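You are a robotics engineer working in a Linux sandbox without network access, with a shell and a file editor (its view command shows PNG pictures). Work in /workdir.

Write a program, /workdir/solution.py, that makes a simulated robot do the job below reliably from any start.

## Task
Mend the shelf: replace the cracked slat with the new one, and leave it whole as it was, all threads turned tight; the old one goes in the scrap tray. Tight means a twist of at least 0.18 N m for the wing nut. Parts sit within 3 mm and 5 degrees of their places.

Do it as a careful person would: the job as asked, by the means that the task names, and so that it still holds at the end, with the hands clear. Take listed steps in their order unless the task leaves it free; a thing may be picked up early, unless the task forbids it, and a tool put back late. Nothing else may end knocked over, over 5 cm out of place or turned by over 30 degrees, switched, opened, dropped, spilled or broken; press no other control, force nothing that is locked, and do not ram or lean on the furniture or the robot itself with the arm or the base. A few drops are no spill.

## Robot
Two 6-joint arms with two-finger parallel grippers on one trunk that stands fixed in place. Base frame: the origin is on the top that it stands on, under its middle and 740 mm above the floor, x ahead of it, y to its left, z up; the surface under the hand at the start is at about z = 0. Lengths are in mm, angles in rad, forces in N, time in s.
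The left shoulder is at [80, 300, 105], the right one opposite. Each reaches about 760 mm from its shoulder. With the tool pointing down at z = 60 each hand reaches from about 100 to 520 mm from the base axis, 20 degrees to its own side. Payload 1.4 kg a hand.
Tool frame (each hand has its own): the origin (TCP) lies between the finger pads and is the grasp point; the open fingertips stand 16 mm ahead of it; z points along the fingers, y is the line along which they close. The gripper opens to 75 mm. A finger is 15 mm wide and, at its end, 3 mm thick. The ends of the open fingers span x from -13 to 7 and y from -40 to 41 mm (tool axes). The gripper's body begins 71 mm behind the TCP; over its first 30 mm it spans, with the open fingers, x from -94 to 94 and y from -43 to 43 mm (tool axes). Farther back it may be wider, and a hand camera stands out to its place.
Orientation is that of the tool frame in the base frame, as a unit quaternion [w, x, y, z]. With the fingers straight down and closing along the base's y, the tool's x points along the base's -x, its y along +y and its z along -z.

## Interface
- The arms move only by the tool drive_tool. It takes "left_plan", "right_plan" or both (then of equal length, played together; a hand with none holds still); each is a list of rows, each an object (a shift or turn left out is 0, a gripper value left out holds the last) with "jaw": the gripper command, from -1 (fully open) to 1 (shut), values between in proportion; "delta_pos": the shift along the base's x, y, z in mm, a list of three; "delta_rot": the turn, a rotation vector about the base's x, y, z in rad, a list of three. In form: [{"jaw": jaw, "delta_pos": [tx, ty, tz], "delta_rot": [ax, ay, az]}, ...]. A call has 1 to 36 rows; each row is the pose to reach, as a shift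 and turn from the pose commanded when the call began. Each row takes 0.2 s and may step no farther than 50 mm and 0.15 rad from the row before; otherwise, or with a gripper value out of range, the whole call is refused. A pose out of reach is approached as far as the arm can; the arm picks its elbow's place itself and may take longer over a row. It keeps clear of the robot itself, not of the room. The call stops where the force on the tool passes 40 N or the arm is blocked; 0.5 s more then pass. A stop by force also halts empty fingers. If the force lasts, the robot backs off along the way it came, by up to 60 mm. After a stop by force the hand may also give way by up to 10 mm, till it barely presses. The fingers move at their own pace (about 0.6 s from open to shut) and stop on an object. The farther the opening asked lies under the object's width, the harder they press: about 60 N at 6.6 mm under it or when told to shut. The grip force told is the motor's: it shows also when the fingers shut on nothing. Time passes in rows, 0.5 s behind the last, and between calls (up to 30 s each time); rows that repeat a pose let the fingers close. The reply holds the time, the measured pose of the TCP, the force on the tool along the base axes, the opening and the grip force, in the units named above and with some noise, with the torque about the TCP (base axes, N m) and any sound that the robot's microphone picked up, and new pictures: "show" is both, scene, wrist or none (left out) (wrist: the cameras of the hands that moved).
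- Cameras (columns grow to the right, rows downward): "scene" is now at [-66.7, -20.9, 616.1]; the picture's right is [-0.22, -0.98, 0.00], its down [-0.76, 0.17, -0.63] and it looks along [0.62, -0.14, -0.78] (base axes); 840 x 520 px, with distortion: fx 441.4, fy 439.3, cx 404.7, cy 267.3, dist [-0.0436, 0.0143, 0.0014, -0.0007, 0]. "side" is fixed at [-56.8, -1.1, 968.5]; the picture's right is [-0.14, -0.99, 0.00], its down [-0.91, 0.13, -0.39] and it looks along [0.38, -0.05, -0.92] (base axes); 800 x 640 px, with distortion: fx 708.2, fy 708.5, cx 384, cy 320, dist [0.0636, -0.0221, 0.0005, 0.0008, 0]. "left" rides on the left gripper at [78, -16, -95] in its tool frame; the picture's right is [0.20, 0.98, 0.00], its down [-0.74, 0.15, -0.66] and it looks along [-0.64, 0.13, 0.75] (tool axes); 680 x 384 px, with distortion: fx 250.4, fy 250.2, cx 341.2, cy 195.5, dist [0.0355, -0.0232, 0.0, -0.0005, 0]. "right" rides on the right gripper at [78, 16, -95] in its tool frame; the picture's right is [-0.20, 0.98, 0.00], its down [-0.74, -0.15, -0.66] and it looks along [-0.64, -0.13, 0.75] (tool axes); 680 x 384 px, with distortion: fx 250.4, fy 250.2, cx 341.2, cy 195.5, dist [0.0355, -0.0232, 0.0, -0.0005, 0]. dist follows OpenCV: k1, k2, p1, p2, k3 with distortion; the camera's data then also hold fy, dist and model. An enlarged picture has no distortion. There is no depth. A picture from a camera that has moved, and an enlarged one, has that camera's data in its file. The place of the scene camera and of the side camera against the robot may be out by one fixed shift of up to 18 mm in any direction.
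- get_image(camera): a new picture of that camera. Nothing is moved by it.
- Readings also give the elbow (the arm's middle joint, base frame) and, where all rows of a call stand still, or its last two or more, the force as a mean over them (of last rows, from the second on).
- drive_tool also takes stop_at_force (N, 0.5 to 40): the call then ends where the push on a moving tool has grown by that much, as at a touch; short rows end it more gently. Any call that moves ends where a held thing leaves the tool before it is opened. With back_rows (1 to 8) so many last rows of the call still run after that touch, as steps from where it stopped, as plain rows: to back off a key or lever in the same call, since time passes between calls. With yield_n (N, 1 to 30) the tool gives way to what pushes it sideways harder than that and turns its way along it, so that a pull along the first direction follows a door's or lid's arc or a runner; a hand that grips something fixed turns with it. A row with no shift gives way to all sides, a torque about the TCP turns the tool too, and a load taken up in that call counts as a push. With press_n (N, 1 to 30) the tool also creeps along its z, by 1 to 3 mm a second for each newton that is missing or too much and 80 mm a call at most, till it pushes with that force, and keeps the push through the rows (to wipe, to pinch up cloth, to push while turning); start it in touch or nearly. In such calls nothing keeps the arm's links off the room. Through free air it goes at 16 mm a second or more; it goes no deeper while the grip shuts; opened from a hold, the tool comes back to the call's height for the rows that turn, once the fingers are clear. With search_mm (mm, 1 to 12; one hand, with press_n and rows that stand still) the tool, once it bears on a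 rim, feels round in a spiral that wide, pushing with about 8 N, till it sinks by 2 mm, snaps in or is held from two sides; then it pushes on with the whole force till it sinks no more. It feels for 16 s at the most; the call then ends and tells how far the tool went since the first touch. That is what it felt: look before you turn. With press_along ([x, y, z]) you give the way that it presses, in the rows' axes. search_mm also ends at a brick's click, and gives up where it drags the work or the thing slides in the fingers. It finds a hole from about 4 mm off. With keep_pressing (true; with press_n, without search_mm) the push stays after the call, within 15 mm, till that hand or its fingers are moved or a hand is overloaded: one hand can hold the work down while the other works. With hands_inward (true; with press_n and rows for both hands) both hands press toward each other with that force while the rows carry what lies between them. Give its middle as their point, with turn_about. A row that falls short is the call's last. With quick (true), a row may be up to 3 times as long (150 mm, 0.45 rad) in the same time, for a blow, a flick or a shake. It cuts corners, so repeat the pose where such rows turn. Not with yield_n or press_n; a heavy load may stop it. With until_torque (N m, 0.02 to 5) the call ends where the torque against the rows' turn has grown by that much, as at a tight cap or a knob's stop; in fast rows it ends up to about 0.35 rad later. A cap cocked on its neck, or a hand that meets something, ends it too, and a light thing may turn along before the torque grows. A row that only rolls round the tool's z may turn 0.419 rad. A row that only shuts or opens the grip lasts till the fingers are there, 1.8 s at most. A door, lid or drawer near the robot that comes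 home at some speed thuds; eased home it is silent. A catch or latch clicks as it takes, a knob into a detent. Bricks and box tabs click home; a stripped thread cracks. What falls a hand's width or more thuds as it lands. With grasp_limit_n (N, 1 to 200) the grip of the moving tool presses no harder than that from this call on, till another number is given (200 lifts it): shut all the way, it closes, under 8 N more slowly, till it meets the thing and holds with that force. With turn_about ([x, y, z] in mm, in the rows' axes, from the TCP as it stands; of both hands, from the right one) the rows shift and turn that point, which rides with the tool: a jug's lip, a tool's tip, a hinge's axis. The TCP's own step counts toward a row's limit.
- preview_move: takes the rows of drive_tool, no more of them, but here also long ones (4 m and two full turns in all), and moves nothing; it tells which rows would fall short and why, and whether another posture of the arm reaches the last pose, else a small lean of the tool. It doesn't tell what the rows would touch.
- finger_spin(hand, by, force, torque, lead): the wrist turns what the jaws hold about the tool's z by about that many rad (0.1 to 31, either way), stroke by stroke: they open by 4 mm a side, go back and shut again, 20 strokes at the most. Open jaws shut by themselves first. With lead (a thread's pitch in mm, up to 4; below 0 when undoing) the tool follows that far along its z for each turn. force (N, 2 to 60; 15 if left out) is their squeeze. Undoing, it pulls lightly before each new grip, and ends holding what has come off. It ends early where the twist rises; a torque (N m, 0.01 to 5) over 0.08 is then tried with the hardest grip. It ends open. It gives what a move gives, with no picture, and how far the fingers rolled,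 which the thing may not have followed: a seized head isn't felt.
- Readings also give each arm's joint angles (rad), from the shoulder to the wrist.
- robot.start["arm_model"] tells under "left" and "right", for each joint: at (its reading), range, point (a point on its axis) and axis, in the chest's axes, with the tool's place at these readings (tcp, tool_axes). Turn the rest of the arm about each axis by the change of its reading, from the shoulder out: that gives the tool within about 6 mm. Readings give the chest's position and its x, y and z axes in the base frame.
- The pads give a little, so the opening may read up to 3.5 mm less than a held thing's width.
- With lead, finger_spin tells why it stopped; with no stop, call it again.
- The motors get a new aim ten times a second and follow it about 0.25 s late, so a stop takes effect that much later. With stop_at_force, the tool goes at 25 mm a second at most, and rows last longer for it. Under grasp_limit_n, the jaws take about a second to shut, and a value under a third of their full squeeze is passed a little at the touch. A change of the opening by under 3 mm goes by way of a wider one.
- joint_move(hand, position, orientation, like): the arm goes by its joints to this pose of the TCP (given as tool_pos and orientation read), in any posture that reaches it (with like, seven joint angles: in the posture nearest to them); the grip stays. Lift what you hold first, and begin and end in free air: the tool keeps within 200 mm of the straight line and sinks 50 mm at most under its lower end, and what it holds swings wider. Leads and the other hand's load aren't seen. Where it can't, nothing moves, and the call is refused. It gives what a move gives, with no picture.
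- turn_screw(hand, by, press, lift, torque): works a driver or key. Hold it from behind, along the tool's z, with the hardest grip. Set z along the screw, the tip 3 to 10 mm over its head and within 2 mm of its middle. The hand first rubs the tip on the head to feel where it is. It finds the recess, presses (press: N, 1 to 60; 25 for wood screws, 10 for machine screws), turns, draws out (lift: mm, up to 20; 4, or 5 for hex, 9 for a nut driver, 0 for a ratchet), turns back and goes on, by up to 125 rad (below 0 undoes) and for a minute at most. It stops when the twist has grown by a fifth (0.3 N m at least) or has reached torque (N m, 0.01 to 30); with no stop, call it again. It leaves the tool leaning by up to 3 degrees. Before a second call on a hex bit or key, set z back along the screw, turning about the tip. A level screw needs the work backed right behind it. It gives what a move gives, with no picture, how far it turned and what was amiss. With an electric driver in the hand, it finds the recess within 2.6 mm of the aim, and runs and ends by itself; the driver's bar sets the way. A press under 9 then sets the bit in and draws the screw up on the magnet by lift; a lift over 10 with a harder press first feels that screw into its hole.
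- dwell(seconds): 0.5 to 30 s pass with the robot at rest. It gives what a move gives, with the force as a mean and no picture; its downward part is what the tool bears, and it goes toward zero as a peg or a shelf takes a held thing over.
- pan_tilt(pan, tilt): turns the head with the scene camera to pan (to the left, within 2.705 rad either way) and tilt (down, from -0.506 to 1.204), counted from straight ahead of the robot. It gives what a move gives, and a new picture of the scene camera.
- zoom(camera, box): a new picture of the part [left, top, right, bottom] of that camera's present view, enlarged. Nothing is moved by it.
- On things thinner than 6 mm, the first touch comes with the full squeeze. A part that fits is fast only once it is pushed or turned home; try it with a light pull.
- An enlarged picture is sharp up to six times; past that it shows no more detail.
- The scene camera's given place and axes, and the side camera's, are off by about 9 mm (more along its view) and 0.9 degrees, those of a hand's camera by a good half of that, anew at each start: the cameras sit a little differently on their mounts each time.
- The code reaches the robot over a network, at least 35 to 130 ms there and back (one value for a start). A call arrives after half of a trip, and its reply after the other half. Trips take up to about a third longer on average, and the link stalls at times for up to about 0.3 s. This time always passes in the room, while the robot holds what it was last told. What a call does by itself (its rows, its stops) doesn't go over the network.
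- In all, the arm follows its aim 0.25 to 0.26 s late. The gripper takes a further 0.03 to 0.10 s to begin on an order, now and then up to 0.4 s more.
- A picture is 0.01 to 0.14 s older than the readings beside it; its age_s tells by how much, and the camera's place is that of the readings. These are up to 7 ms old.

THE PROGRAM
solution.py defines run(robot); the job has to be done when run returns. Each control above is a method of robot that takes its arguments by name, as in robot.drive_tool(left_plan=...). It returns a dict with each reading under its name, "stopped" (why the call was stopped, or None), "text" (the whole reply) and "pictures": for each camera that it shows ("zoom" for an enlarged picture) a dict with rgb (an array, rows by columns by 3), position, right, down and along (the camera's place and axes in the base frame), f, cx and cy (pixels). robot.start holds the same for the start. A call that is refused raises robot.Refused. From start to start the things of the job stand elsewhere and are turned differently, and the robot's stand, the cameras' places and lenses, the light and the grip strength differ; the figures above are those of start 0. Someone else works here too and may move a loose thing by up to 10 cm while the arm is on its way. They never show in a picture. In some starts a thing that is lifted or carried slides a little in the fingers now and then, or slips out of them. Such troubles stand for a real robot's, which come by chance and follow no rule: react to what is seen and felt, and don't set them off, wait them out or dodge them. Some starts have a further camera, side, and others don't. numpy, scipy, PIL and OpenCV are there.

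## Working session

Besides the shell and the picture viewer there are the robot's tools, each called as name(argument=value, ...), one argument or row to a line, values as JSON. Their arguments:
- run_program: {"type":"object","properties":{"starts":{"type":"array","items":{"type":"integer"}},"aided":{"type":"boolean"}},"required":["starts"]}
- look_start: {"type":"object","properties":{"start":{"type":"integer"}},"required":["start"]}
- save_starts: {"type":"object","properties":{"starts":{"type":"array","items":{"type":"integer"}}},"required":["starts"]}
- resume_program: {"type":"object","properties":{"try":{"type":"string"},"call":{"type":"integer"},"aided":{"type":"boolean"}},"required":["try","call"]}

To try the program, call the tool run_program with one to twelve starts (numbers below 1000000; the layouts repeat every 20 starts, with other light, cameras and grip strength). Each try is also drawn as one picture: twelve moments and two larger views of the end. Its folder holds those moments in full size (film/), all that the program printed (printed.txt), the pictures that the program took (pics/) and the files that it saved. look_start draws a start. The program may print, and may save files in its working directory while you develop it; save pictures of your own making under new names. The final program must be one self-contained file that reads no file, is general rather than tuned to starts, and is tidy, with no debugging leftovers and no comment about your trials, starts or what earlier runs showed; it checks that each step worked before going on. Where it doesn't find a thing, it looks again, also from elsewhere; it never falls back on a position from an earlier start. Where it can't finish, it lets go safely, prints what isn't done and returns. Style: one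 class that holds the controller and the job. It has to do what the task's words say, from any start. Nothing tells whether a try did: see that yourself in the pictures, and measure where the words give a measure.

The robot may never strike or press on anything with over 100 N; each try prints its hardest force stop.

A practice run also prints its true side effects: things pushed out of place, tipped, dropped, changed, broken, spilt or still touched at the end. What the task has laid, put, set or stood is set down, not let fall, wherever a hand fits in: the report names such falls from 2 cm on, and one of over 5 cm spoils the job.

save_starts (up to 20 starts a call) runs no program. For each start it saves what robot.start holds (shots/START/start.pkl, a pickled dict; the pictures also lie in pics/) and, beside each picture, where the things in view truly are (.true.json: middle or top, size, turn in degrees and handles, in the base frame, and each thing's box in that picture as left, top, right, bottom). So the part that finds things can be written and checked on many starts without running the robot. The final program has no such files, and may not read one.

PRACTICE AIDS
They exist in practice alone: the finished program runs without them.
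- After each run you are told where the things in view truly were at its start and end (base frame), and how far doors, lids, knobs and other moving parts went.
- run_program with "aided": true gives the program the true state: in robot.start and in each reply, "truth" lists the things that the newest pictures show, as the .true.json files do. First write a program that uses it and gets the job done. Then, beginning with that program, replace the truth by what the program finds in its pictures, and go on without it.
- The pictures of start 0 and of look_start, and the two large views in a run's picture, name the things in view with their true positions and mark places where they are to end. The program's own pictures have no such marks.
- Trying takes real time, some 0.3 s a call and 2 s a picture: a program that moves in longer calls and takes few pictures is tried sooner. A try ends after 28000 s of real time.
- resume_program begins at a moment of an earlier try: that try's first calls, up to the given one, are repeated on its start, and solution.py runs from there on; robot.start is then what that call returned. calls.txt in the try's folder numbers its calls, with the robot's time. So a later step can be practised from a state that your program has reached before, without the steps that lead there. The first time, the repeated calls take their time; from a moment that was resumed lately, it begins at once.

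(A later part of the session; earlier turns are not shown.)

View /workdir/dev/t.png

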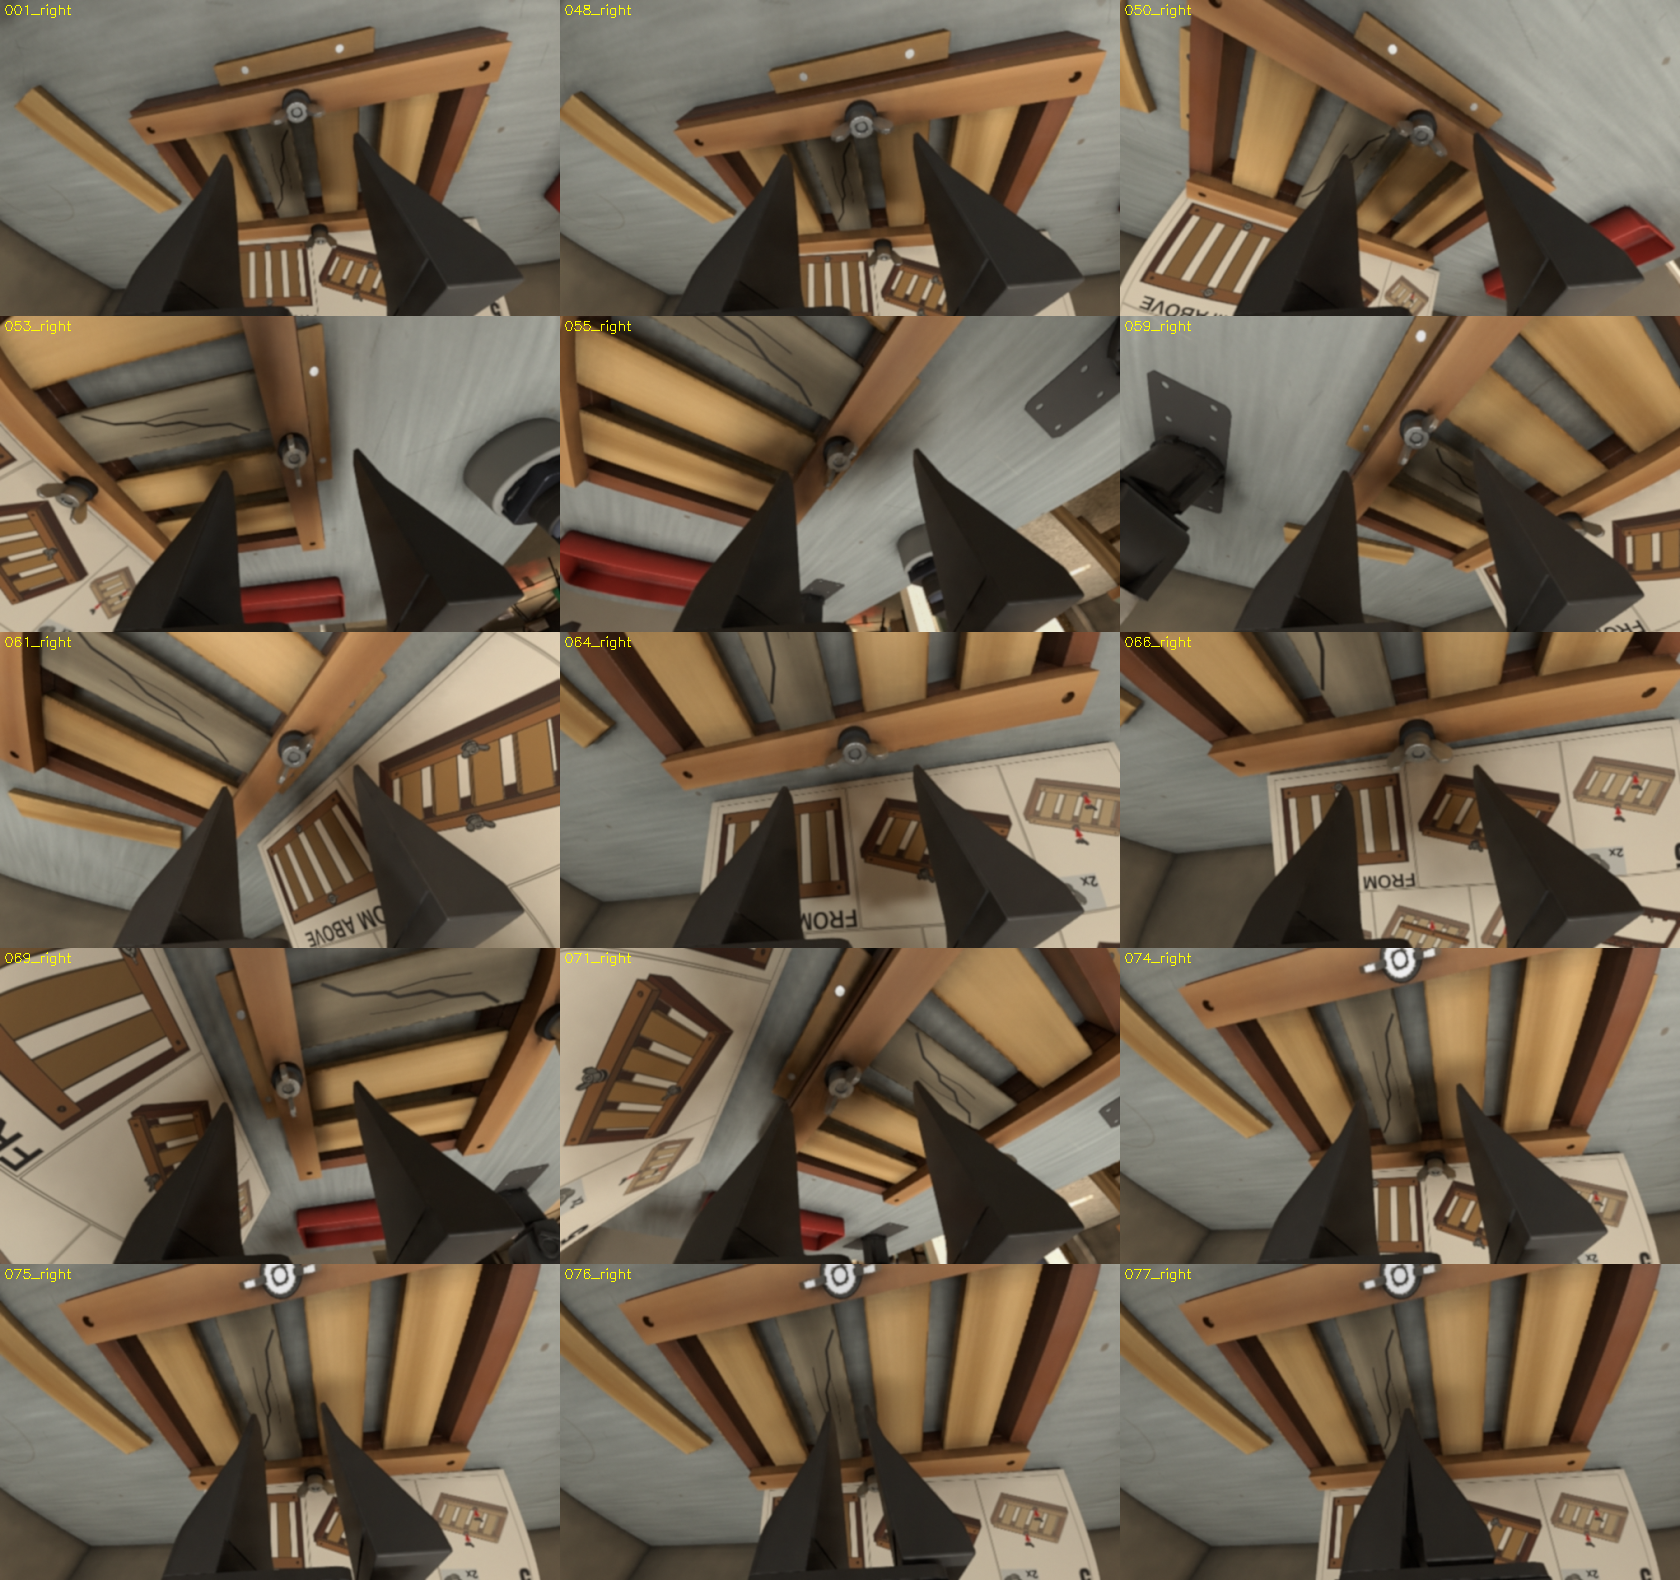

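```bash
cd /workdir; cat > dev/v0.py <<'E'
import json,cv2,numpy as np
from scipy.spatial.transform import Rotation as Ro
def load(path):
    p=json.load(open(path[:-4]+'.json')); p={k:(np.array(v,float) if isinstance(v,list) else v) for k,v in p.items()}
    p['rgb']=cv2.imread(path)[:,:,::-1].copy(); return p
def T_(p=(0,0,0),R=None):
    T=np.eye(4);T[:3,3]=p
    if R is not None:T[:3,:3]=R
    return T
def rv(v): return Ro.from_rotvec(v).as_matrix()
def ap(T,P): return np.asarray(P,float)@T[:3,:3].T+T[:3,3]
inv=np.linalg.inv
def campose(p):
    U,_,V=np.linalg.svd(np.column_stack([p['right'],p['down'],p['along']])); return T_(p['position'],U@V)
def proj(p,P):
    z=np.maximum(P[...,2],1e-3);x=P[...,0]/z;y=P[...,1]/z
    if p.get('dist') is not None:
        k1,k2,p1,p2,k3=p['dist'];r2=np.minimum(x*x+y*y,3.0);g=1+r2*(k1+r2*(k2+r2*k3))
        x,y=x*g+2*p1*x*y+p2*(r2+2*x*x),y*g+p1*(r2+2*y*y)+2*p2*x*y
    return np.stack([p['f']*x+p['cx'],p.get('fy',p['f'])*y+p['cy']],-1)
def ray(p,uv):
    K=np.array([[p['f'],0,p['cx']],[0,p.get('fy',p['f']),p['cy']],[0,0,1.]])
    q=cv2.undistortPoints(np.array(uv,float).reshape(-1,1,2),K,p.get('dist')).reshape(-1,2)
    return np.c_[q,np.ones(len(q))]
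def box_edges(lo,hi,step=4):
    P=[];D=[]
    for a in range(3):
        b,c=(a+1)%3,(a+2)%3
        n=max(1,int((hi[a]-lo[a])/step)); t=lo[a]+(np.arange(n)+.5)/n*(hi[a]-lo[a])
        for u in (lo[b],hi[b]):
            for v in (lo[c],hi[c]):
                q=np.zeros((n,3));q[:,a]=t;q[:,b]=u;q[:,c]=v;P.append(q);D.append(np.tile(np.eye(3)[a],(n,1)))
    return np.vstack(P),np.vstack(D)
def hidden(P,eye,boxes):
    d=eye-P; d[np.abs(d)<1e-9]=1e-9; h=np.zeros(len(P),bool)
    for lo,hi in boxes:
        a=(np.array(lo)+.05-P)/d;b=(np.array(hi)-.05-P)/d
        t0=np.minimum(a,b).max(1);t1=np.maximum(a,b).min(1); h|=(t1>np.maximum(t0,0))&(t0<1)
    return h
BOX=[((s*94-14,-152,32),(s*94+14,152,46)) for s in(-1,1)]+[((-103.5,y-22,20),(103.5,y+22,32)) for y in(-99,-33,33,99)]
RAIL=[((s*94-16,-160,0),(s*94+16,160,32)) for s in(-1,1)]+[((-78,s*149-11,0),(78,s*149+11,32)) for s in(-1,1)]
def fit(p,T,P,D,ranges=(25,15,8,4,3,3),dark=0):
    """T model->camera"""
    im=cv2.GaussianBlur(p['rgb'].astype(np.float32),(0,0),0.8);H,W=im.shape[:2]
    for rg in ranges:
        C=ap(T,P);u=proj(p,C);t=proj(p,ap(T,P+.1*D))-u;t/=np.linalg.norm(t,axis=1)[:,None]+1e-9;n=np.c_[-t[:,1],t[:,0]]
        ok=(C[:,2]>20)&(u[:,0]>3)&(u[:,0]<W-4)&(u[:,1]>3)&(u[:,1]<H-4)
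        s=np.arange(-rg-1,rg+1.01,.5);q=(u[:,None]+s[None,:,None]*n[:,None]).astype(np.float32)
        pr=cv2.remap(im,q[...,0],q[...,1],cv2.INTER_LINEAR,borderMode=cv2.BORDER_REPLICATE)
        g=np.linalg.norm(pr[:,2:]-pr[:,:-2],axis=2);s=s[1:-1]
        k=np.argmax((g*np.exp(-.5*(s/rg*1.3)**2))[:,1:-1]*((g[:,1:-1]>=g[:,2:])&(g[:,1:-1]>=g[:,:-2])),1)+1;i=np.arange(len(k))
        a,b,c=g[i,k-1],g[i,k],g[i,k+1];off=s[k]+.5*np.clip(.5*(a-c)/(a-2*b+c-1e-6),-1,1);ok&=b>4
        tgt=u+off[:,None]*n
        for it in range(5):
            u0=proj(p,ap(T,P));r=((tgt-u0)*n).sum(1)
            J=np.stack([((proj(p,ap(T@T_(e[:3],rv(e[3:])),P))-u0)*n).sum(1)/1e-4 for e in np.eye(6)*1e-4],1)
            w=ok/(1+(r/(rg/6))**2)
            x=np.linalg.solve((J*w[:,None]).T@J+1e-3*np.eye(6),J.T@(w*r));T=T@T_(x[:3],rv(x[3:]))
    return T,r,ok
def model(boxes,eye,occ):
    E=[box_edges(*b) for b in boxes];P=np.vstack([e[0] for e in E]);D=np.vstack([e[1] for e in E]);v=~hidden(P,eye,occ);return P[v],D[v]
def draw(p,T,P,sc=1,col=(0,255,0),im=None):
    if im is None: im=cv2.resize(p['rgb'][:,:,::-1],None,fx=sc,fy=sc,interpolation=cv2.INTER_CUBIC)
    for u in (proj(p,ap(T,P))+.5)*sc-.5:
        if abs(u).max()<5000: cv2.circle(im,tuple(int(round(v)) for v in u),0,col,-1)
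    return im
def top(p,T,z,x0,x1,y0,y1,res):
    xs=np.arange(x1,x0,-res);ys=np.arange(y1,y0,-res);X,Y=np.meshgrid(xs,ys,indexing='ij')
    u=proj(p,ap(T,np.stack([X,Y,X*0+z],-1))).astype(np.float32)
    return cv2.remap(p['rgb'][:,:,::-1],u[...,0],u[...,1],cv2.INTER_CUBIC)
def onz(p,T,uv,z):
    C=inv(T);d=ray(p,uv)@C[:3,:3].T;return C[:3,3]+d*((z-C[2,3])/d[:,2])[:,None]
def tri(obs):
    A=np.zeros((3,3));b=np.zeros(3)
    for p,T,uv in obs:
        C=inv(T);d=ray(p,uv)[0]@C[:3,:3].T;d/=np.linalg.norm(d);M=np.eye(3)-np.outer(d,d);A+=M;b+=M@C[:3,3]
    return np.linalg.solve(A,b)
E
cat > dev/e1.py <<'E'
import sys;sys.path.insert(0,'dev')
from v0 import *
import glob,pickle
np.set_printoptions(suppress=True,precision=2,linewidth=160)
F=T_((328,-97,0))
ims=[]
log=pickle.load(open('runs/003_start0/log.pkl','rb'))
for r in log:
    if 'right' not in r['pictures']: continue
    p=r['pictures']['right'];q=r['right_orientation'];tool=T_(r['right_tool_pos'],Ro.from_quat([*q[1:],q[0]]).as_matrix())
    T0=inv(campose(p))@F;P,D=model(BOX,inv(T0)[:3,3],BOX+RAIL)
    best=None
    rng=np.random.default_rng(0)
    for k in range(12):
        Ti=T_((0,0,0),rv(rng.normal(0,.02,3)*(k>0)))@T0
        T,res,ok=fit(p,Ti,P,D,(16,12,8,6,4,3,3));sc=(ok&(abs(res)<.7)).sum()
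        if best is None or sc>best[0]:best=sc,T,ok.sum()
    T=best[1];true=F@inv(T)@inv(campose(p))@tool
    print(best[0],best[2],tool[:3,3],'dp',true[:3,3]-tool[:3,3],'dr',np.degrees(Ro.from_matrix(true[:3,:3]@tool[:3,:3].T).as_rotvec()),np.array(r['right_joint angles']))
    ims.append(draw(p,T,P))
print(inv(tool)@campose(p))
z=cv2.imread('runs/003_start0/pics/078_zoom.png');print(z.shape)
cv2.imwrite('dev/t.png',np.vstack([np.hstack([ims[0],ims[3]]),np.hstack([ims[7],cv2.resize(z,(680,384))])]))
E
python3 dev/e1.py
```

```text
380 557 [233.7 -95.3 127.7] dp [  2.89   8.02 -14.31] dr [-1.67  1.77 -0.59] [0.75 0.1  0.   1.71 1.33 1.56 0.75]
339 495 [233.6 -97.5 103.7] dp [  2.63   7.76 -13.21] dr [-1.53  1.66 -0.4 ] [0.75 0.1  0.   1.8  1.24 1.57 0.75]
321 516 [233.7 -97.2 103.6] dp [  6.48   8.44 -10.21] dr [-1.9   2.35 -1.06] [0.85 0.15 0.   1.75 1.24 1.57 0.07]
424 676 [233.7 -97.  105.1] dp [  8.56 -10.08 -14.  ] dr [-1.78  1.68 -0.65] [ 0.96  0.12  0.    1.78  1.25  1.57 -0.62]
166 410 [232.7 -98.5 104.9] dp [  3.25  -9.86 -15.03] dr [-2.28 -2.68 -0.78] [ 1.02  0.01  0.    1.9   1.24  1.57 -1.33]
209 450 [232.9 -97.4 105.1] dp [-5.59 11.04 -5.17] dr [-2.55 -0.18 -0.46] [ 0.7  -0.02  0.    1.92  1.24  1.58  1.49]
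312 437 [421.6 -97.1 105.8] dp [ -3.22 -10.03 -12.57] dr [-0.89  2.15 -0.28] [0.41 0.64 0.   1.05 1.45 1.56 1.19]
288 372 [426.2 -97.  102.8] dp [  2.91 -12.1  -13.25] dr [-0.86  2.6  -0.71] [0.46 0.77 0.   0.84 1.5  1.57 0.46]
206 263 [421.1 -97.7 103. ] dp [  3.48   9.74 -14.12] dr [-1.81  2.85 -0.91] [0.53 0.43 0.   1.38 1.04 1.75 0.5 ]
274 419 [421.4 -95.9 103. ] dp [  5.36   8.74 -14.53] dr [-0.82  2.33 -0.7 ] [ 0.6   0.7   0.    0.96  1.48  1.56 -0.97]
441 657 [421.7 -96.2 103.7] dp [  3.6   -5.13 -15.1 ] dr [-0.87  2.22 -0.55] [ 0.62  0.53  0.    1.23  1.38  1.57 -1.74]
263 438 [300.2 -96.6 112.4] dp [  1.56   9.88 -12.67] dr [-1.49  2.04 -0.4 ] [0.63 0.33 0.   1.5  1.35 1.58 0.62]
271 427 [300.3 -96.7 112.3] dp [  1.46   9.95 -12.75] dr [-1.4   2.03 -0.36] [0.62 0.33 0.   1.5  1.35 1.58 0.62]
299 442 [300.3 -96.8 112.3] dp [  1.54  10.08 -12.46] dr [-1.36  2.16 -0.32] [0.62 0.33 0.   1.5  1.35 1.58 0.62]
315 447 [300.1 -96.6 112.3] dp [  1.64   9.78 -12.46] dr [-1.39  2.14 -0.35] [0.63 0.33 0.   1.5  1.34 1.58 0.62]
[[ -0.2   -0.74  -0.64  78.21]
 [  0.98  -0.15  -0.13  17.36]
 [  0.    -0.66   0.75 -95.11]
 [  0.     0.     0.     1.  ]]
(385, 680, 3)
```

View /workdir/dev/t.png

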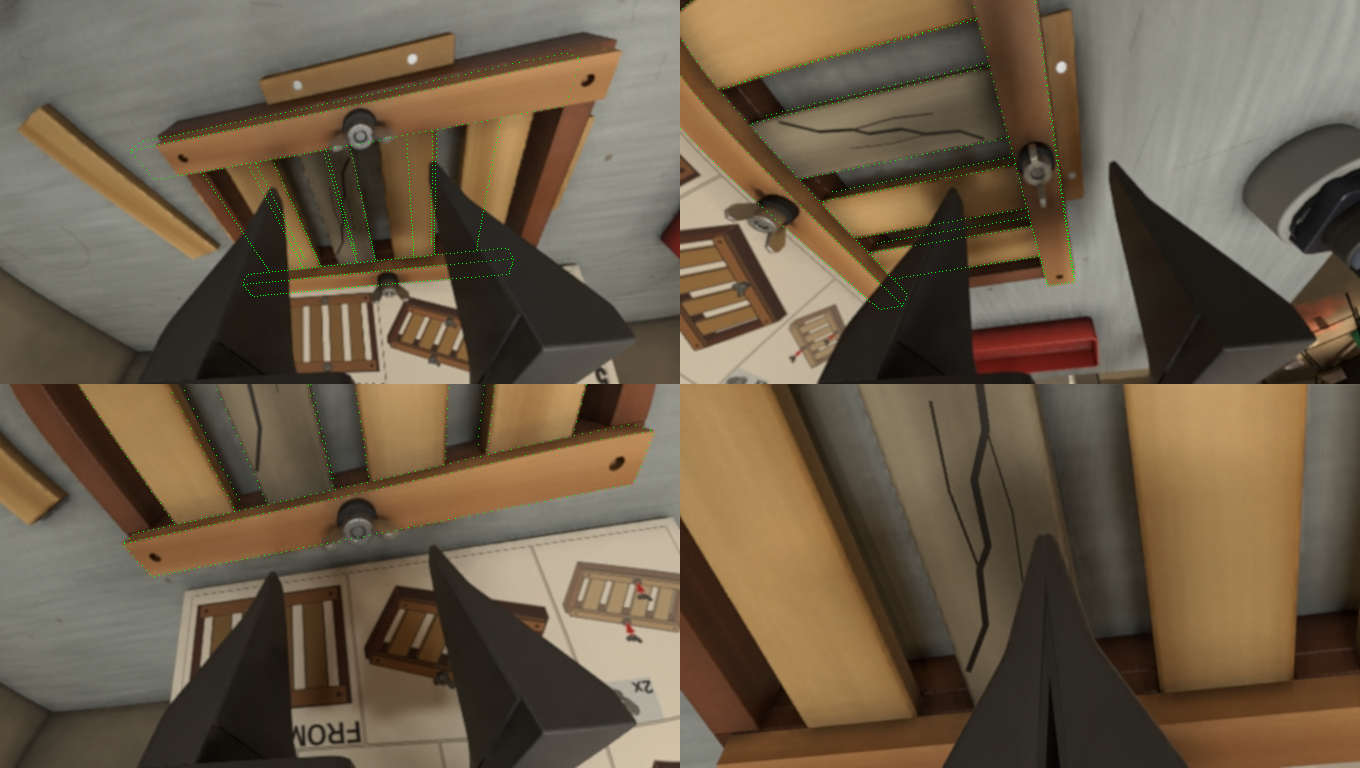

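```bash
cd /workdir; cat > solution.py <<'E'
import numpy as np, pickle, time
from scipy.spatial.transform import Rotation as Ro
def R_of(q): return Ro.from_quat([q[1],q[2],q[3],q[0]]).as_matrix()
DOWN=np.diag([-1.,1,-1])
def Rz(a): return Ro.from_rotvec([0,0,a]).as_matrix()
def Ry(a): return Ro.from_rotvec([0,a,0]).as_matrix()
def run(robot):
    S=dict(robot.start); log=[('start',None,robot.start)]
    F=np.array([t for t in S['truth'] if t['name']=='shelf frame'][0]['centre']);F[2]=0
    def pose(h): return np.array(S[h+'_tool_pos']),R_of(S[h+'_orientation'])
    def drive(h,dp,dr=(0,0,0),jaw=None,hold=0,step=30,**k):
        dp=np.array(dp,float);dr=np.array(dr,float)
        n=int(max(1,np.ceil(np.linalg.norm(dp)/step),np.ceil(np.linalg.norm(dr)/0.14)))
        rows=[dict(delta_pos=(dp*min(1,(i+1)/n)).tolist(),delta_rot=(dr*min(1,(i+1)/n)).tolist()) for i in range(n+hold)]
        if jaw is not None:
            for r in rows: r['jaw']=jaw
        r=robot.drive_tool(**{h+'_plan':rows},**k); S.update(r); return r
    def go(h,p,R,**k):
        p0,R0=pose(h); return drive(h,np.array(p)-p0,Ro.from_matrix(R@R0.T).as_rotvec(),**k)
    rng=np.random.default_rng(1)
    for h,sg in (('right',-1),('left',1)):
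        home=pose(h)
        go(h,[330,sg*430,130],Rz(sg*.5)@Ry(0.1)@DOWN)
        for j in (-1,0,0.9):
            log.append(('jaw',h,drive(h,[0,0,0],jaw=j,hold=2,show='wrist')))
            H,W=S['pictures'][h]['rgb'].shape[:2]
            log.append(('fz',h,robot.zoom(camera=h,box=[int(W*(.5-sg*.04)-W*.33),int(H*.34),int(W*(.5-sg*.04)+W*.33),H])))
        drive(h,[0,0,0],jaw=-1)
        az=np.arctan2(F[1]-sg*300,F[0]-60)
        for i in range(22):
            p=F+[rng.uniform(-110,30),rng.uniform(-20,100)*sg,rng.uniform(122,140)]
            d=p[:2]-[60,sg*300];rad=np.linalg.norm(d);az=np.arctan2(d[1],d[0])
            lean=max(0.03,(rad-380)/240)+rng.uniform(0,.25)
            R=Rz(az)@Ry(-lean)@Ro.from_rotvec([rng.uniform(-.15,.15),0,0]).as_matrix()@Rz(rng.uniform(-1.45,1.45))@DOWN
            log.append(('pose',h,go(h,p,R,hold=1,show='wrist')))
        for ax in range(3):
            for s in (1,-1,-1,1):
                d=np.zeros(3);d[ax]=5*s;log.append(('step',h,drive(h,d,hold=1,show='wrist')))
        go(h,[F[0]-130,F[1]+sg*80,125],Rz(-sg*1.57)@DOWN)
        for yaw in (1.57,0):
            p=np.array([F[0]-150,F[1]+sg*40,125.])
            r=go(h,p,Rz(-sg*yaw)@DOWN,jaw=0,hold=3,show='both');log.append(('pose',h,r))
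            c=r['pictures']['scene'];v=p+[0,0,10]-c['position'];u=c['f']*(v@c['right'])/(v@c['along'])+c['cx'];w=c['f']*(v@c['down'])/(v@c['along'])+c['cy']
            log.append(('sz',h,robot.zoom(camera='scene',box=[int(u-75),int(w-46),int(u+75),int(w+46)])))
        go(h,home[0],home[1],jaw=-1)
    pickle.dump(log,open('log.pkl','wb'))
E
```

```text
(no output)
```

run_program(
  starts=[1,6,12],
  aided=true,
)

```text
start 1: the program ran to its end; ended at 152 s after 96 calls; force stops 0; side effects: none; picture: runs/004_start1/film.png
truly, at the start (base frame, mm): slat middle [328.0, 102.0, 26.0], turned -90.0 degrees; slat middle [328.0, 36.0, 26.0], turned -90.0 degrees; slat middle [349.0, -345.0, 6.0], turned 162.0 degrees; slat middle [328.0, -96.0, 26.0], turned -90.0 degrees; holding batten middle [234.0, 3.0, 39.0], turned -90.0 degrees; spacer collar middle [234.0, 3.0, 50.0], turned -90.0 degrees; holding batten middle [422.0, 3.0, 39.0], turned -90.0 degrees; spacer collar middle [422.0, 3.0, 50.0], turned -90.0 degrees; wing nut middle [234.0, 3.0, 64.0], turned -90.0 degrees; wing nut middle [422.0, 3.0, 64.0], turned -90.0 degrees; cracked slat middle [328.0, -30.0, 26.0], turned -90.0 degrees; scrap top [333.0, 383.0, 4.0], turned -90.0 degrees; scrap tray middle [333.0, 383.0, 18.0], turned -90.0 degrees; shelf frame middle [328.0, 3.0, 32.0], turned -90.0 degrees; leaflet middle [584.0, -6.0, 133.0], turned -90.0 degrees
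truly, at the end (base frame, mm): slat middle [328.0, 102.0, 26.0], turned -90.0 degrees; slat middle [328.0, 36.0, 26.0], turned -90.0 degrees; slat middle [349.0, -345.0, 6.0], turned 162.0 degrees; slat middle [328.0, -96.0, 26.0], turned -90.0 degrees; holding batten middle [234.0, 3.0, 39.0], turned -90.0 degrees; spacer collar middle [234.0, 3.0, 50.0], turned -90.0 degrees; holding batten middle [422.0, 3.0, 39.0], turned -90.0 degrees; spacer collar middle [422.0, 3.0, 50.0], turned -90.0 degrees; wing nut middle [234.0, 3.0, 64.0], turned -90.0 degrees; wing nut middle [422.0, 3.0, 64.0], turned -90.0 degrees; cracked slat middle [328.0, -30.0, 26.0], turned -90.0 degrees; scrap top [333.0, 383.0, 4.0], turned -90.0 degrees; scrap tray middle [333.0, 383.0, 18.0], turned -90.0 degrees; shelf frame middle [328.0, 3.0, 32.0], turned -90.0 degrees; leaflet middle [584.0, -6.0, 133.0], turned -90.0 degrees

start 6: the program ran to its end; ended at 157 s after 96 calls; force stops 0; side effects: none; picture: runs/004_start6/film.png
truly, at the start (base frame, mm): slat middle [278.0, 52.0, 26.0], turned -90.0 degrees; slat middle [278.0, -14.0, 26.0], turned -90.0 degrees; slat middle [251.0, -335.0, 6.0], turned -54.0 degrees; slat middle [278.0, -146.0, 26.0], turned -90.0 degrees; holding batten middle [184.0, -47.0, 39.0], turned -90.0 degrees; spacer collar middle [184.0, -47.0, 50.0], turned -90.0 degrees; holding batten middle [372.0, -47.0, 39.0], turned -90.0 degrees; spacer collar middle [372.0, -47.0, 50.0], turned -90.0 degrees; wing nut middle [184.0, -47.0, 64.0], turned -90.0 degrees; wing nut middle [372.0, -47.0, 64.0], turned -90.0 degrees; cracked slat middle [278.0, -80.0, 26.0], turned -90.0 degrees; scrap top [283.0, 333.0, 4.0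], turned -90.0 degrees; scrap tray middle [283.0, 333.0, 18.0], turned -90.0 degrees; leaflet middle [520.0, -128.0, 133.0], turned -95.0 degrees; shelf frame middle [278.0, -47.0, 32.0], turned -90.0 degrees
truly, at the end (base frame, mm): slat middle [278.0, 52.0, 26.0], turned -90.0 degrees; slat middle [278.0, -14.0, 26.0], turned -90.0 degrees; slat middle [251.0, -335.0, 6.0], turned -54.0 degrees; slat middle [278.0, -146.0, 26.0], turned -90.0 degrees; holding batten middle [184.0, -47.0, 39.0], turned -90.0 degrees; spacer collar middle [184.0, -47.0, 50.0], turned -90.0 degrees; holding batten middle [372.0, -47.0, 39.0], turned -90.0 degrees; spacer collar middle [372.0, -47.0, 50.0], turned -90.0 degrees; wing nut middle [184.0, -47.0, 64.0], turned -90.0 degrees; wing nut middle [372.0, -47.0, 64.0], turned -90.0 degrees; cracked slat middle [278.0, -80.0, 26.0], turned -90.0 degrees; scrap top [283.0, 333.0, 4.0], turned -90.0 degrees; scrap tray middle [283.0, 333.0, 18.0], turned -90.0 degrees; leaflet middle [520.0, -128.0, 133.0], turned -95.0 degrees; shelf frame middle [278.0, -47.0, 32.0], turned -90.0 degrees

start 12: the program ran to its end; ended at 159 s after 96 calls; force stops 0; side effects: none; picture: runs/004_start12/film.png
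truly, at the start (base frame, mm): slat middle [378.0, 52.0, 26.0], turned -90.0 degrees; slat middle [378.0, -14.0, 26.0], turned -90.0 degrees; slat middle [229.0, -392.0, 6.0], turned -172.0 degrees; slat middle [378.0, -146.0, 26.0], turned -90.0 degrees; holding batten middle [284.0, -47.0, 39.0], turned -90.0 degrees; spacer collar middle [284.0, -47.0, 50.0], turned -90.0 degrees; holding batten middle [472.0, -47.0, 39.0], turned -90.0 degrees; spacer collar middle [472.0, -47.0, 50.0], turned -90.0 degrees; wing nut middle [284.0, -47.0, 64.0], turned -90.0 degrees; wing nut middle [472.0, -47.0, 64.0], turned -90.0 degrees; cracked slat middle [378.0, -80.0, 26.0], turned -90.0 degrees; scrap top [383.0, 333.0, 4.0], turned -90.0 degrees; scrap tray middle [383.0, 333.0, 18.0], turned -90.0 degrees; shelf frame middle [378.0, -47.0, 32.0], turned -90.0 degrees; leaflet middle [634.0, -15.0, 133.0], turned -94.0 degrees
truly, at the end (base frame, mm): slat middle [378.0, 52.0, 26.0], turned -90.0 degrees; slat middle [378.0, -14.0, 26.0], turned -90.0 degrees; slat middle [229.0, -392.0, 6.0], turned -172.0 degrees; slat middle [378.0, -146.0, 26.0], turned -90.0 degrees; holding batten middle [284.0, -47.0, 39.0], turned -90.0 degrees; spacer collar middle [284.0, -47.0, 50.0], turned -90.0 degrees; holding batten middle [472.0, -47.0, 39.0], turned -90.0 degrees; spacer collar middle [472.0, -47.0, 50.0], turned -90.0 degrees; wing nut middle [284.0, -47.0, 64.0], turned -90.0 degrees; wing nut middle [472.0, -47.0, 64.0], turned -90.0 degrees; cracked slat middle [378.0, -80.0, 26.0], turned -90.0 degrees; scrap top [383.0, 333.0, 4.0], turned -90.0 degrees; scrap tray middle [383.0, 333.0, 18.0], turned -90.0 degrees; shelf frame middle [378.0, -47.0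, 32.0], turned -90.0 degrees; leaflet middle [634.0, -15.0, 133.0], turned -94.0 degrees
```

```bash
cd /workdir; df -h . | tail -1; cat > dev/e2.py <<'E'
import sys;sys.path.insert(0,'dev')
from v0 import *
np.set_printoptions(suppress=True,precision=2,linewidth=160)
F=T_((328,-97,0));ims=[]
pts={'006':[(107,112),(571,29),(683,271),(135,385)],'007':[(50,115),(673,37),(757,398),(90,488)]}
for n in ('006','007'):
    p=load(f'runs/002_start0/pics/{n}_zoom.png');T0=inv(campose(p))@F
    P,D=model(BOX,inv(T0)[:3,3],BOX+RAIL);best=None
    for dx in range(-20,21,8):
        for dy in range(-20,21,8):
            T,res,ok=fit(p,T0@T_((dx,dy,0)),P[::2],D[::2],(12,6,3));sc=(ok&(abs(res)<.7)).sum()
            if best is None or sc>best[0]:best=sc,T
    T,res,ok=fit(p,best[1],P,D,(4,3,3));print(best[0],ok.sum(),np.median(abs(res)),inv(T)[:3,3]-inv(T0)[:3,3])
    np.save(f'dev/T{n}.npy',T)
    CL=[((s*120.5-10,-60,0),(s*120.5+10,60,10)) for s in(-1,1)]+[((-50,s*170.5-10,0),(50,s*170.5+10,10)) for s in(-1,1)]
    P2,_=model(BOX+RAIL+CL,inv(T0)[:3,3],BOX+RAIL+CL)
    ims.append(draw(p,T,P2,2))
cv2.imwrite('dev/t.png',ims[1][40:1220])
E
python3 dev/e2.py
```

```text
/dev/vda        252G  1.9G   80G   3% /
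181 605 0.7114637007292983 [-15.57   4.37  19.52]
314 890 0.2808540093615265 [5.71 9.25 9.63]
```

View /workdir/dev/t.png

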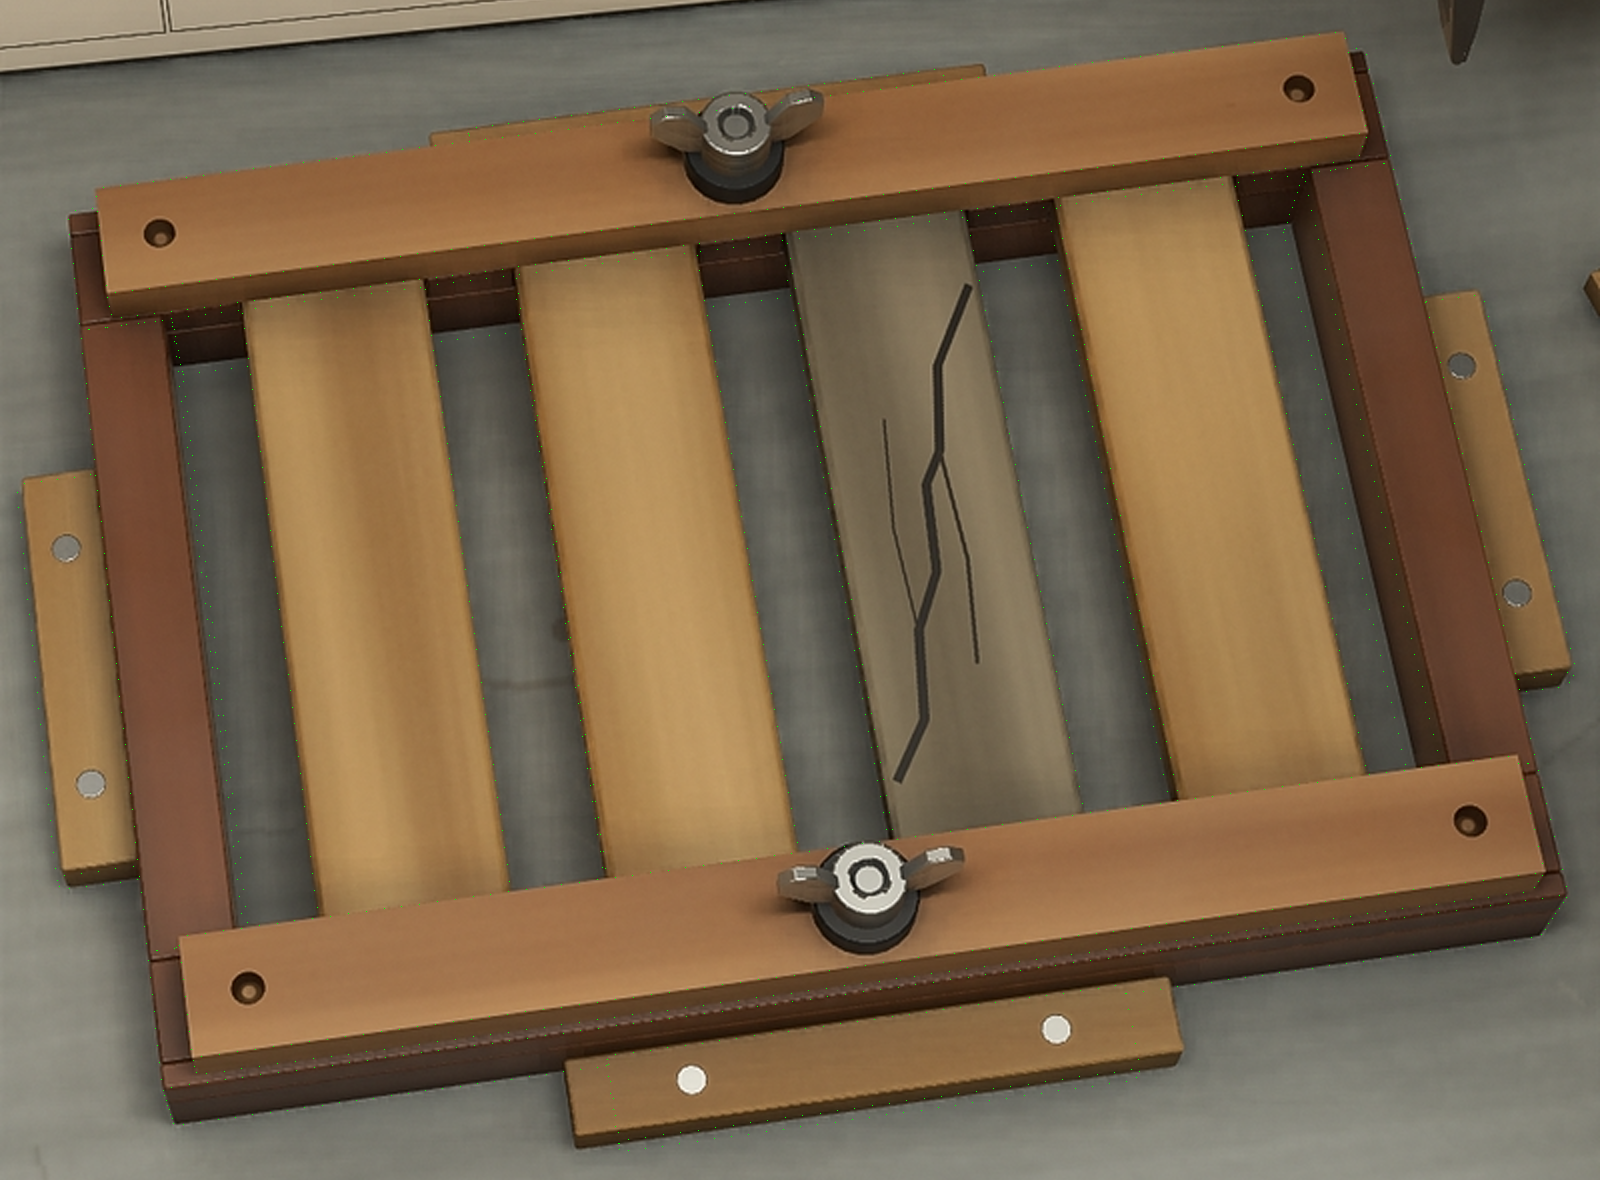

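```bash
cd /workdir; cat > dev/e3.py <<'E'
import sys;sys.path.insert(0,'dev')
from v0 import *
np.set_printoptions(suppress=True,precision=1,linewidth=160)
p=load('runs/002_start0/pics/007_zoom.png');T=np.load('dev/T007.npy')
def m(n,pts,z): print(n,onz(p,T,(np.array(pts)+[.5,40.5])/2-.5,z).tolist().__repr__() if 0 else onz(p,T,(np.array(pts)+[.5,40.5])/2-.5,z)[:,:2].round(1).tolist())
m('rail',[(163,318),(81,323),(1311,171),(70,236),(68,215),(160,1063),(150,961)],32)
m('railb',[(174,366),(1294,222),(175,1123),(1545,934)],0)
for z in (10,12):
  m('cleat',[(565,1063),(1169,978),(1183,1052),(574,1135),(22,480),(62,870),(1479,292),(1570,667),(430,134),(984,65)],z)
  m('screw',[(692,1080),(1056,1029),(66,547),(90,784),(1462,365),(1517,593),(677,1081),(707,1079)],z)
m('cleatb',[(577,1147),(1179,1065),(68,885),(1563,682)],0)
m('hole',[(159,233),(1298,88),(247,988),(1470,821),(230,989),(265,987)],46)
m('hub',[(868,879),(735,123),(831,884),(905,874)],66)
E
python3 dev/e3.py; python3 - <<'E'
import pickle,cv2,numpy as np
ims=[]
for s in (1,6,12):
    L=pickle.load(open(f'/workdir/runs/004_start{s}/log.pkl','rb'))
    print({k:(v['rgb'].shape,v['f'],v['cx'],v['cy']) for k,v in L[0][2]['pictures'].items()})
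    if s==1: ims+=[r['pictures']['zoom']['rgb'] for k,h,r in L if k=='fz']
    if s==6: ims+=[r['pictures']['zoom']['rgb'] for k,h,r in L if k=='sz'][:3]
ims=[cv2.resize(i[:,:,::-1],(600,340)) for i in ims]
cv2.imwrite('/workdir/dev/t.png',np.vstack([np.hstack(ims[i:i+3]) for i in (0,3,6)]))
E
```

```text
rail [[78.4, 140.0], [79.9, 159.5], [78.4, -140.1], [103.3, 159.9], [109.0, 159.8], [-104.2, 159.8], [-80.4, 159.6]]
railb [[80.5, 139.8], [80.5, -141.3], [-109.5, 159.8], [-109.6, -161.4]]
cleat [[-110.9, 69.6], [-110.5, -70.7], [-128.2, -70.5], [-127.8, 70.0], [50.9, 178.9], [-48.7, 178.8], [50.5, -179.8], [-48.8, -179.5], [130.1, 69.6], [129.9, -70.6]]
screw [[-118.9, 41.6], [-118.8, -42.7], [32.0, 170.1], [-28.6, 170.3], [31.8, -171.3], [-28.6, -171.2], [-118.6, 45.0], [-119.1, 38.1]]
cleat [[-111.4, 69.7], [-111.1, -70.3], [-128.7, -70.1], [-128.3, 70.0], [50.0, 178.8], [-49.4, 178.7], [49.7, -179.2], [-49.5, -178.9], [129.1, 69.7], [128.8, -70.3]]
screw [[-119.4, 41.7], [-119.3, -42.4], [31.1, 170.0], [-29.3, 170.2], [31.0, -170.8], [-29.3, -170.7], [-119.2, 45.1], [-119.7, 38.3]]
cleatb [[-128.1, 69.3], [-128.5, -70.8], [-49.1, 178.5], [-48.9, -179.9]]
hole [[94.0, 138.1], [94.1, -138.0], [-94.0, 138.2], [-94.1, -138.2], [-93.7, 141.9], [-94.3, 134.2]]
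hub [[-94.7, 0.3], [93.5, 0.2], [-94.7, 8.5], [-94.7, -7.9]]
{'scene': ((520, 840, 3), 385.9, 404.7, 267.3), 'right': ((384, 680, 3), 250.4, 341.2, 195.5), 'left': ((384, 680, 3), 250.4, 341.2, 195.5), 'side': ((640, 800, 3), 696.0, 384.0, 320.0)}
{'scene': ((520, 840, 3), 440.3, 404.7, 267.3), 'right': ((384, 680, 3), 250.4, 341.2, 195.5), 'left': ((384, 680, 3), 250.4, 341.2, 195.5), 'side': ((640, 800, 3), 687.7, 384.0, 320.0)}
{'scene': ((520, 840, 3), 434.1, 404.7, 267.3), 'right': ((384, 680, 3), 250.4, 341.2, 195.5), 'left': ((384, 680, 3), 250.4, 341.2, 195.5), 'side': ((640, 800, 3), 674.8, 384.0, 320.0)}
```

View /workdir/dev/t.png

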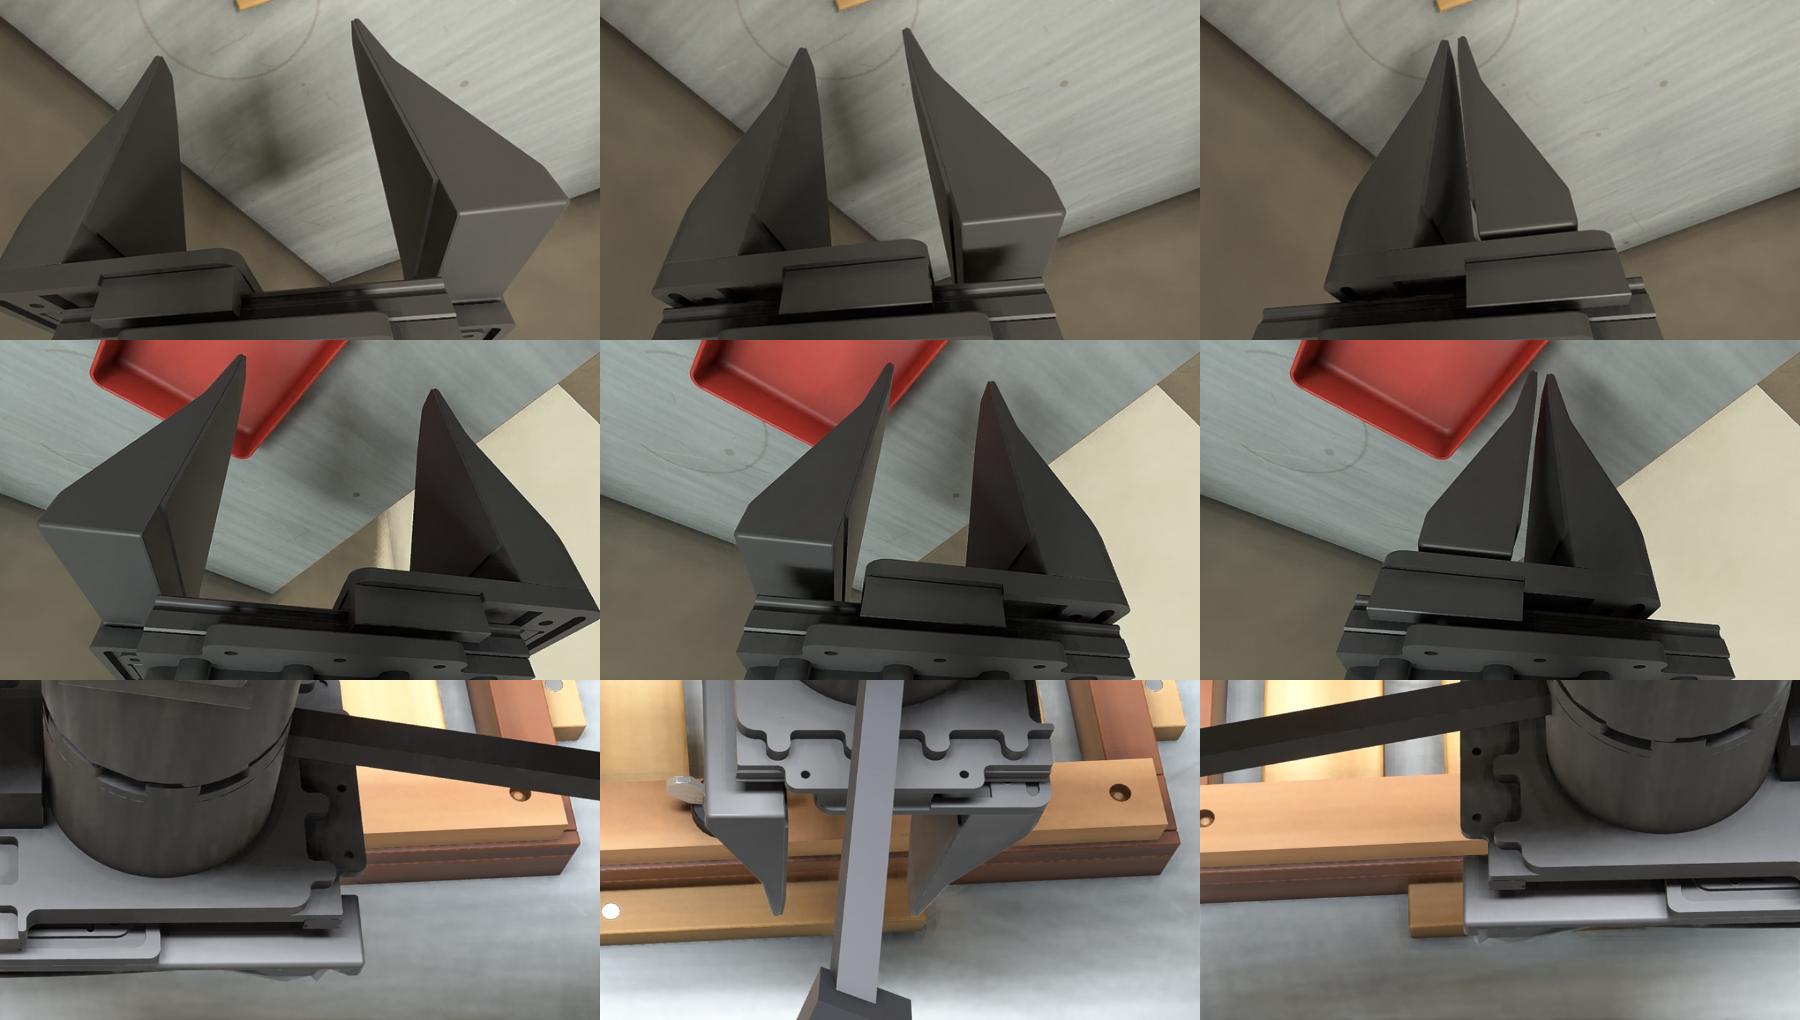

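```bash
cd /workdir; cat > dev/e4.py <<'E'
import sys;sys.path.insert(0,'dev')
from v0 import *
import pickle
from scipy.optimize import least_squares
np.set_printoptions(suppress=True,precision=2,linewidth=160)
ims=[];tips=[]
def tip(p,u0):
    g=cv2.GaussianBlur(p['rgb'].max(2).astype(np.float32),(0,0),.7)
    x0,y0=int(u0[0])-45,max(0,int(u0[1])-45);c=g[y0:y0+100,x0:x0+90]
    c=cv2.resize(c,None,fx=4,fy=4,interpolation=cv2.INTER_CUBIC).clip(0,255).astype(np.uint8)
    _,m=cv2.threshold(c,0,1,cv2.THRESH_BINARY_INV+cv2.THRESH_OTSU);m=cv2.morphologyEx(m,cv2.MORPH_OPEN,np.ones((7,7)))
    n,l,st,_=cv2.connectedComponentsWithStats(m);k=1+np.argmax(st[1:,4]);ys,xs=np.nonzero(l==k);t=ys<ys.min()+14
    return np.array([x0+(xs[t].mean()+.5)/4-.5,y0+(ys.min()+2+.5)/4-.5])
res=[]
for s in (1,6,12):
    L=pickle.load(open(f'runs/004_start{s}/log.pkl','rb'))
    for h in ('right','left'):
        J=[r for k,hh,r in L if k=='jaw' and hh==h];Z=[r['pictures']['zoom'] for k,hh,r in L if k=='fz' and hh==h]
        q=J[0][h+'_orientation'];tool=T_(J[0][h+'_tool_pos'],Ro.from_quat([*q[1:],q[0]]).as_matrix());T=inv(campose(J[0]['pictures'][h]))@tool
        obs=[]
        for j,z in list(zip(J,Z))[:2]:
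            for sg in(-1,1):
                y=sg*(j[h+'_finger_gap']/2+1.3);obs.append((z,y,tip(z,proj(z,ap(T,[4,y,15])))))
        def f(x): return np.concatenate([proj(z,ap(T@T_(x[:3],rv([x[3],0,x[4]])),[0,y,0]))-u for z,y,u in obs])
        o=least_squares(f,[4,0,15,0,0]);print(s,h,inv(T)[:3,3],o.x[:3],np.degrees(o.x[3:]),abs(o.fun).max(),[j[h+'_finger_gap'] for j in J])
        res.append((h,T,o.x,Z[0],J[0][h+'_finger_gap']))
for h,T,x,z,g in res:
    T2=T@T_(x[:3],rv([x[3],0,x[4]]))@T_([-5.5,0,-14]);sg=-1 if h=='right' else 1
    X,Zz=np.meshgrid(np.arange(-70,15,.2),np.arange(-65,25,.2))
    u=proj(z,ap(T2,np.stack([X,X*0+sg*g/2,Zz],-1))).astype(np.float32)
    im=cv2.remap(z['rgb'][:,:,::-1],u[...,0],u[...,1],cv2.INTER_CUBIC);im=(255*(im/255)**.55).astype(np.uint8)
    im[25::50,::3]=(0,255,0);im[::3,::50]=(0,255,0);im[325]=(0,0,255);im[:,350]=(0,0,255);ims.append(im)
cv2.imwrite('dev/t.png',np.vstack([np.hstack(ims[0::2]),np.hstack(ims[1::2])]))
E
python3 dev/e4.py
```

```text
1 right [ 79.25  15.65 -94.73] [11.87 -2.49 13.97] [ 0.52 -0.33] 0.5561644220739481 [75.1, 37.9, 4.0]
1 left [ 77.91 -17.89 -94.55] [ 36.42  -1.43 -24.93] [42.01 25.45] 14.455246704729063 [75.1, 38.0, 4.1]
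6 right [ 77.08  15.97 -95.21] [12.92 -1.78 11.83] [-0.47 -0.65] 0.1918824126544365 [75.1, 38.3, 4.1]
6 left [ 77.3  -14.86 -94.42] [ 3.87  3.1  26.04] [-15.92  -2.49] 12.104176326866408 [75.0, 38.1, 4.0]
12 right [ 75.57  16.21 -93.7 ] [ 17.23  -2.3  -11.58] [-34.54 -25.91] 19.649243912661348 [75.1, 37.8, 4.0]
12 left [ 77.71 -14.66 -94.71] [ 4.95  3.55 27.  ] [-20.17   4.71] 12.64948978218031 [75.1, 37.8, 4.2]
```

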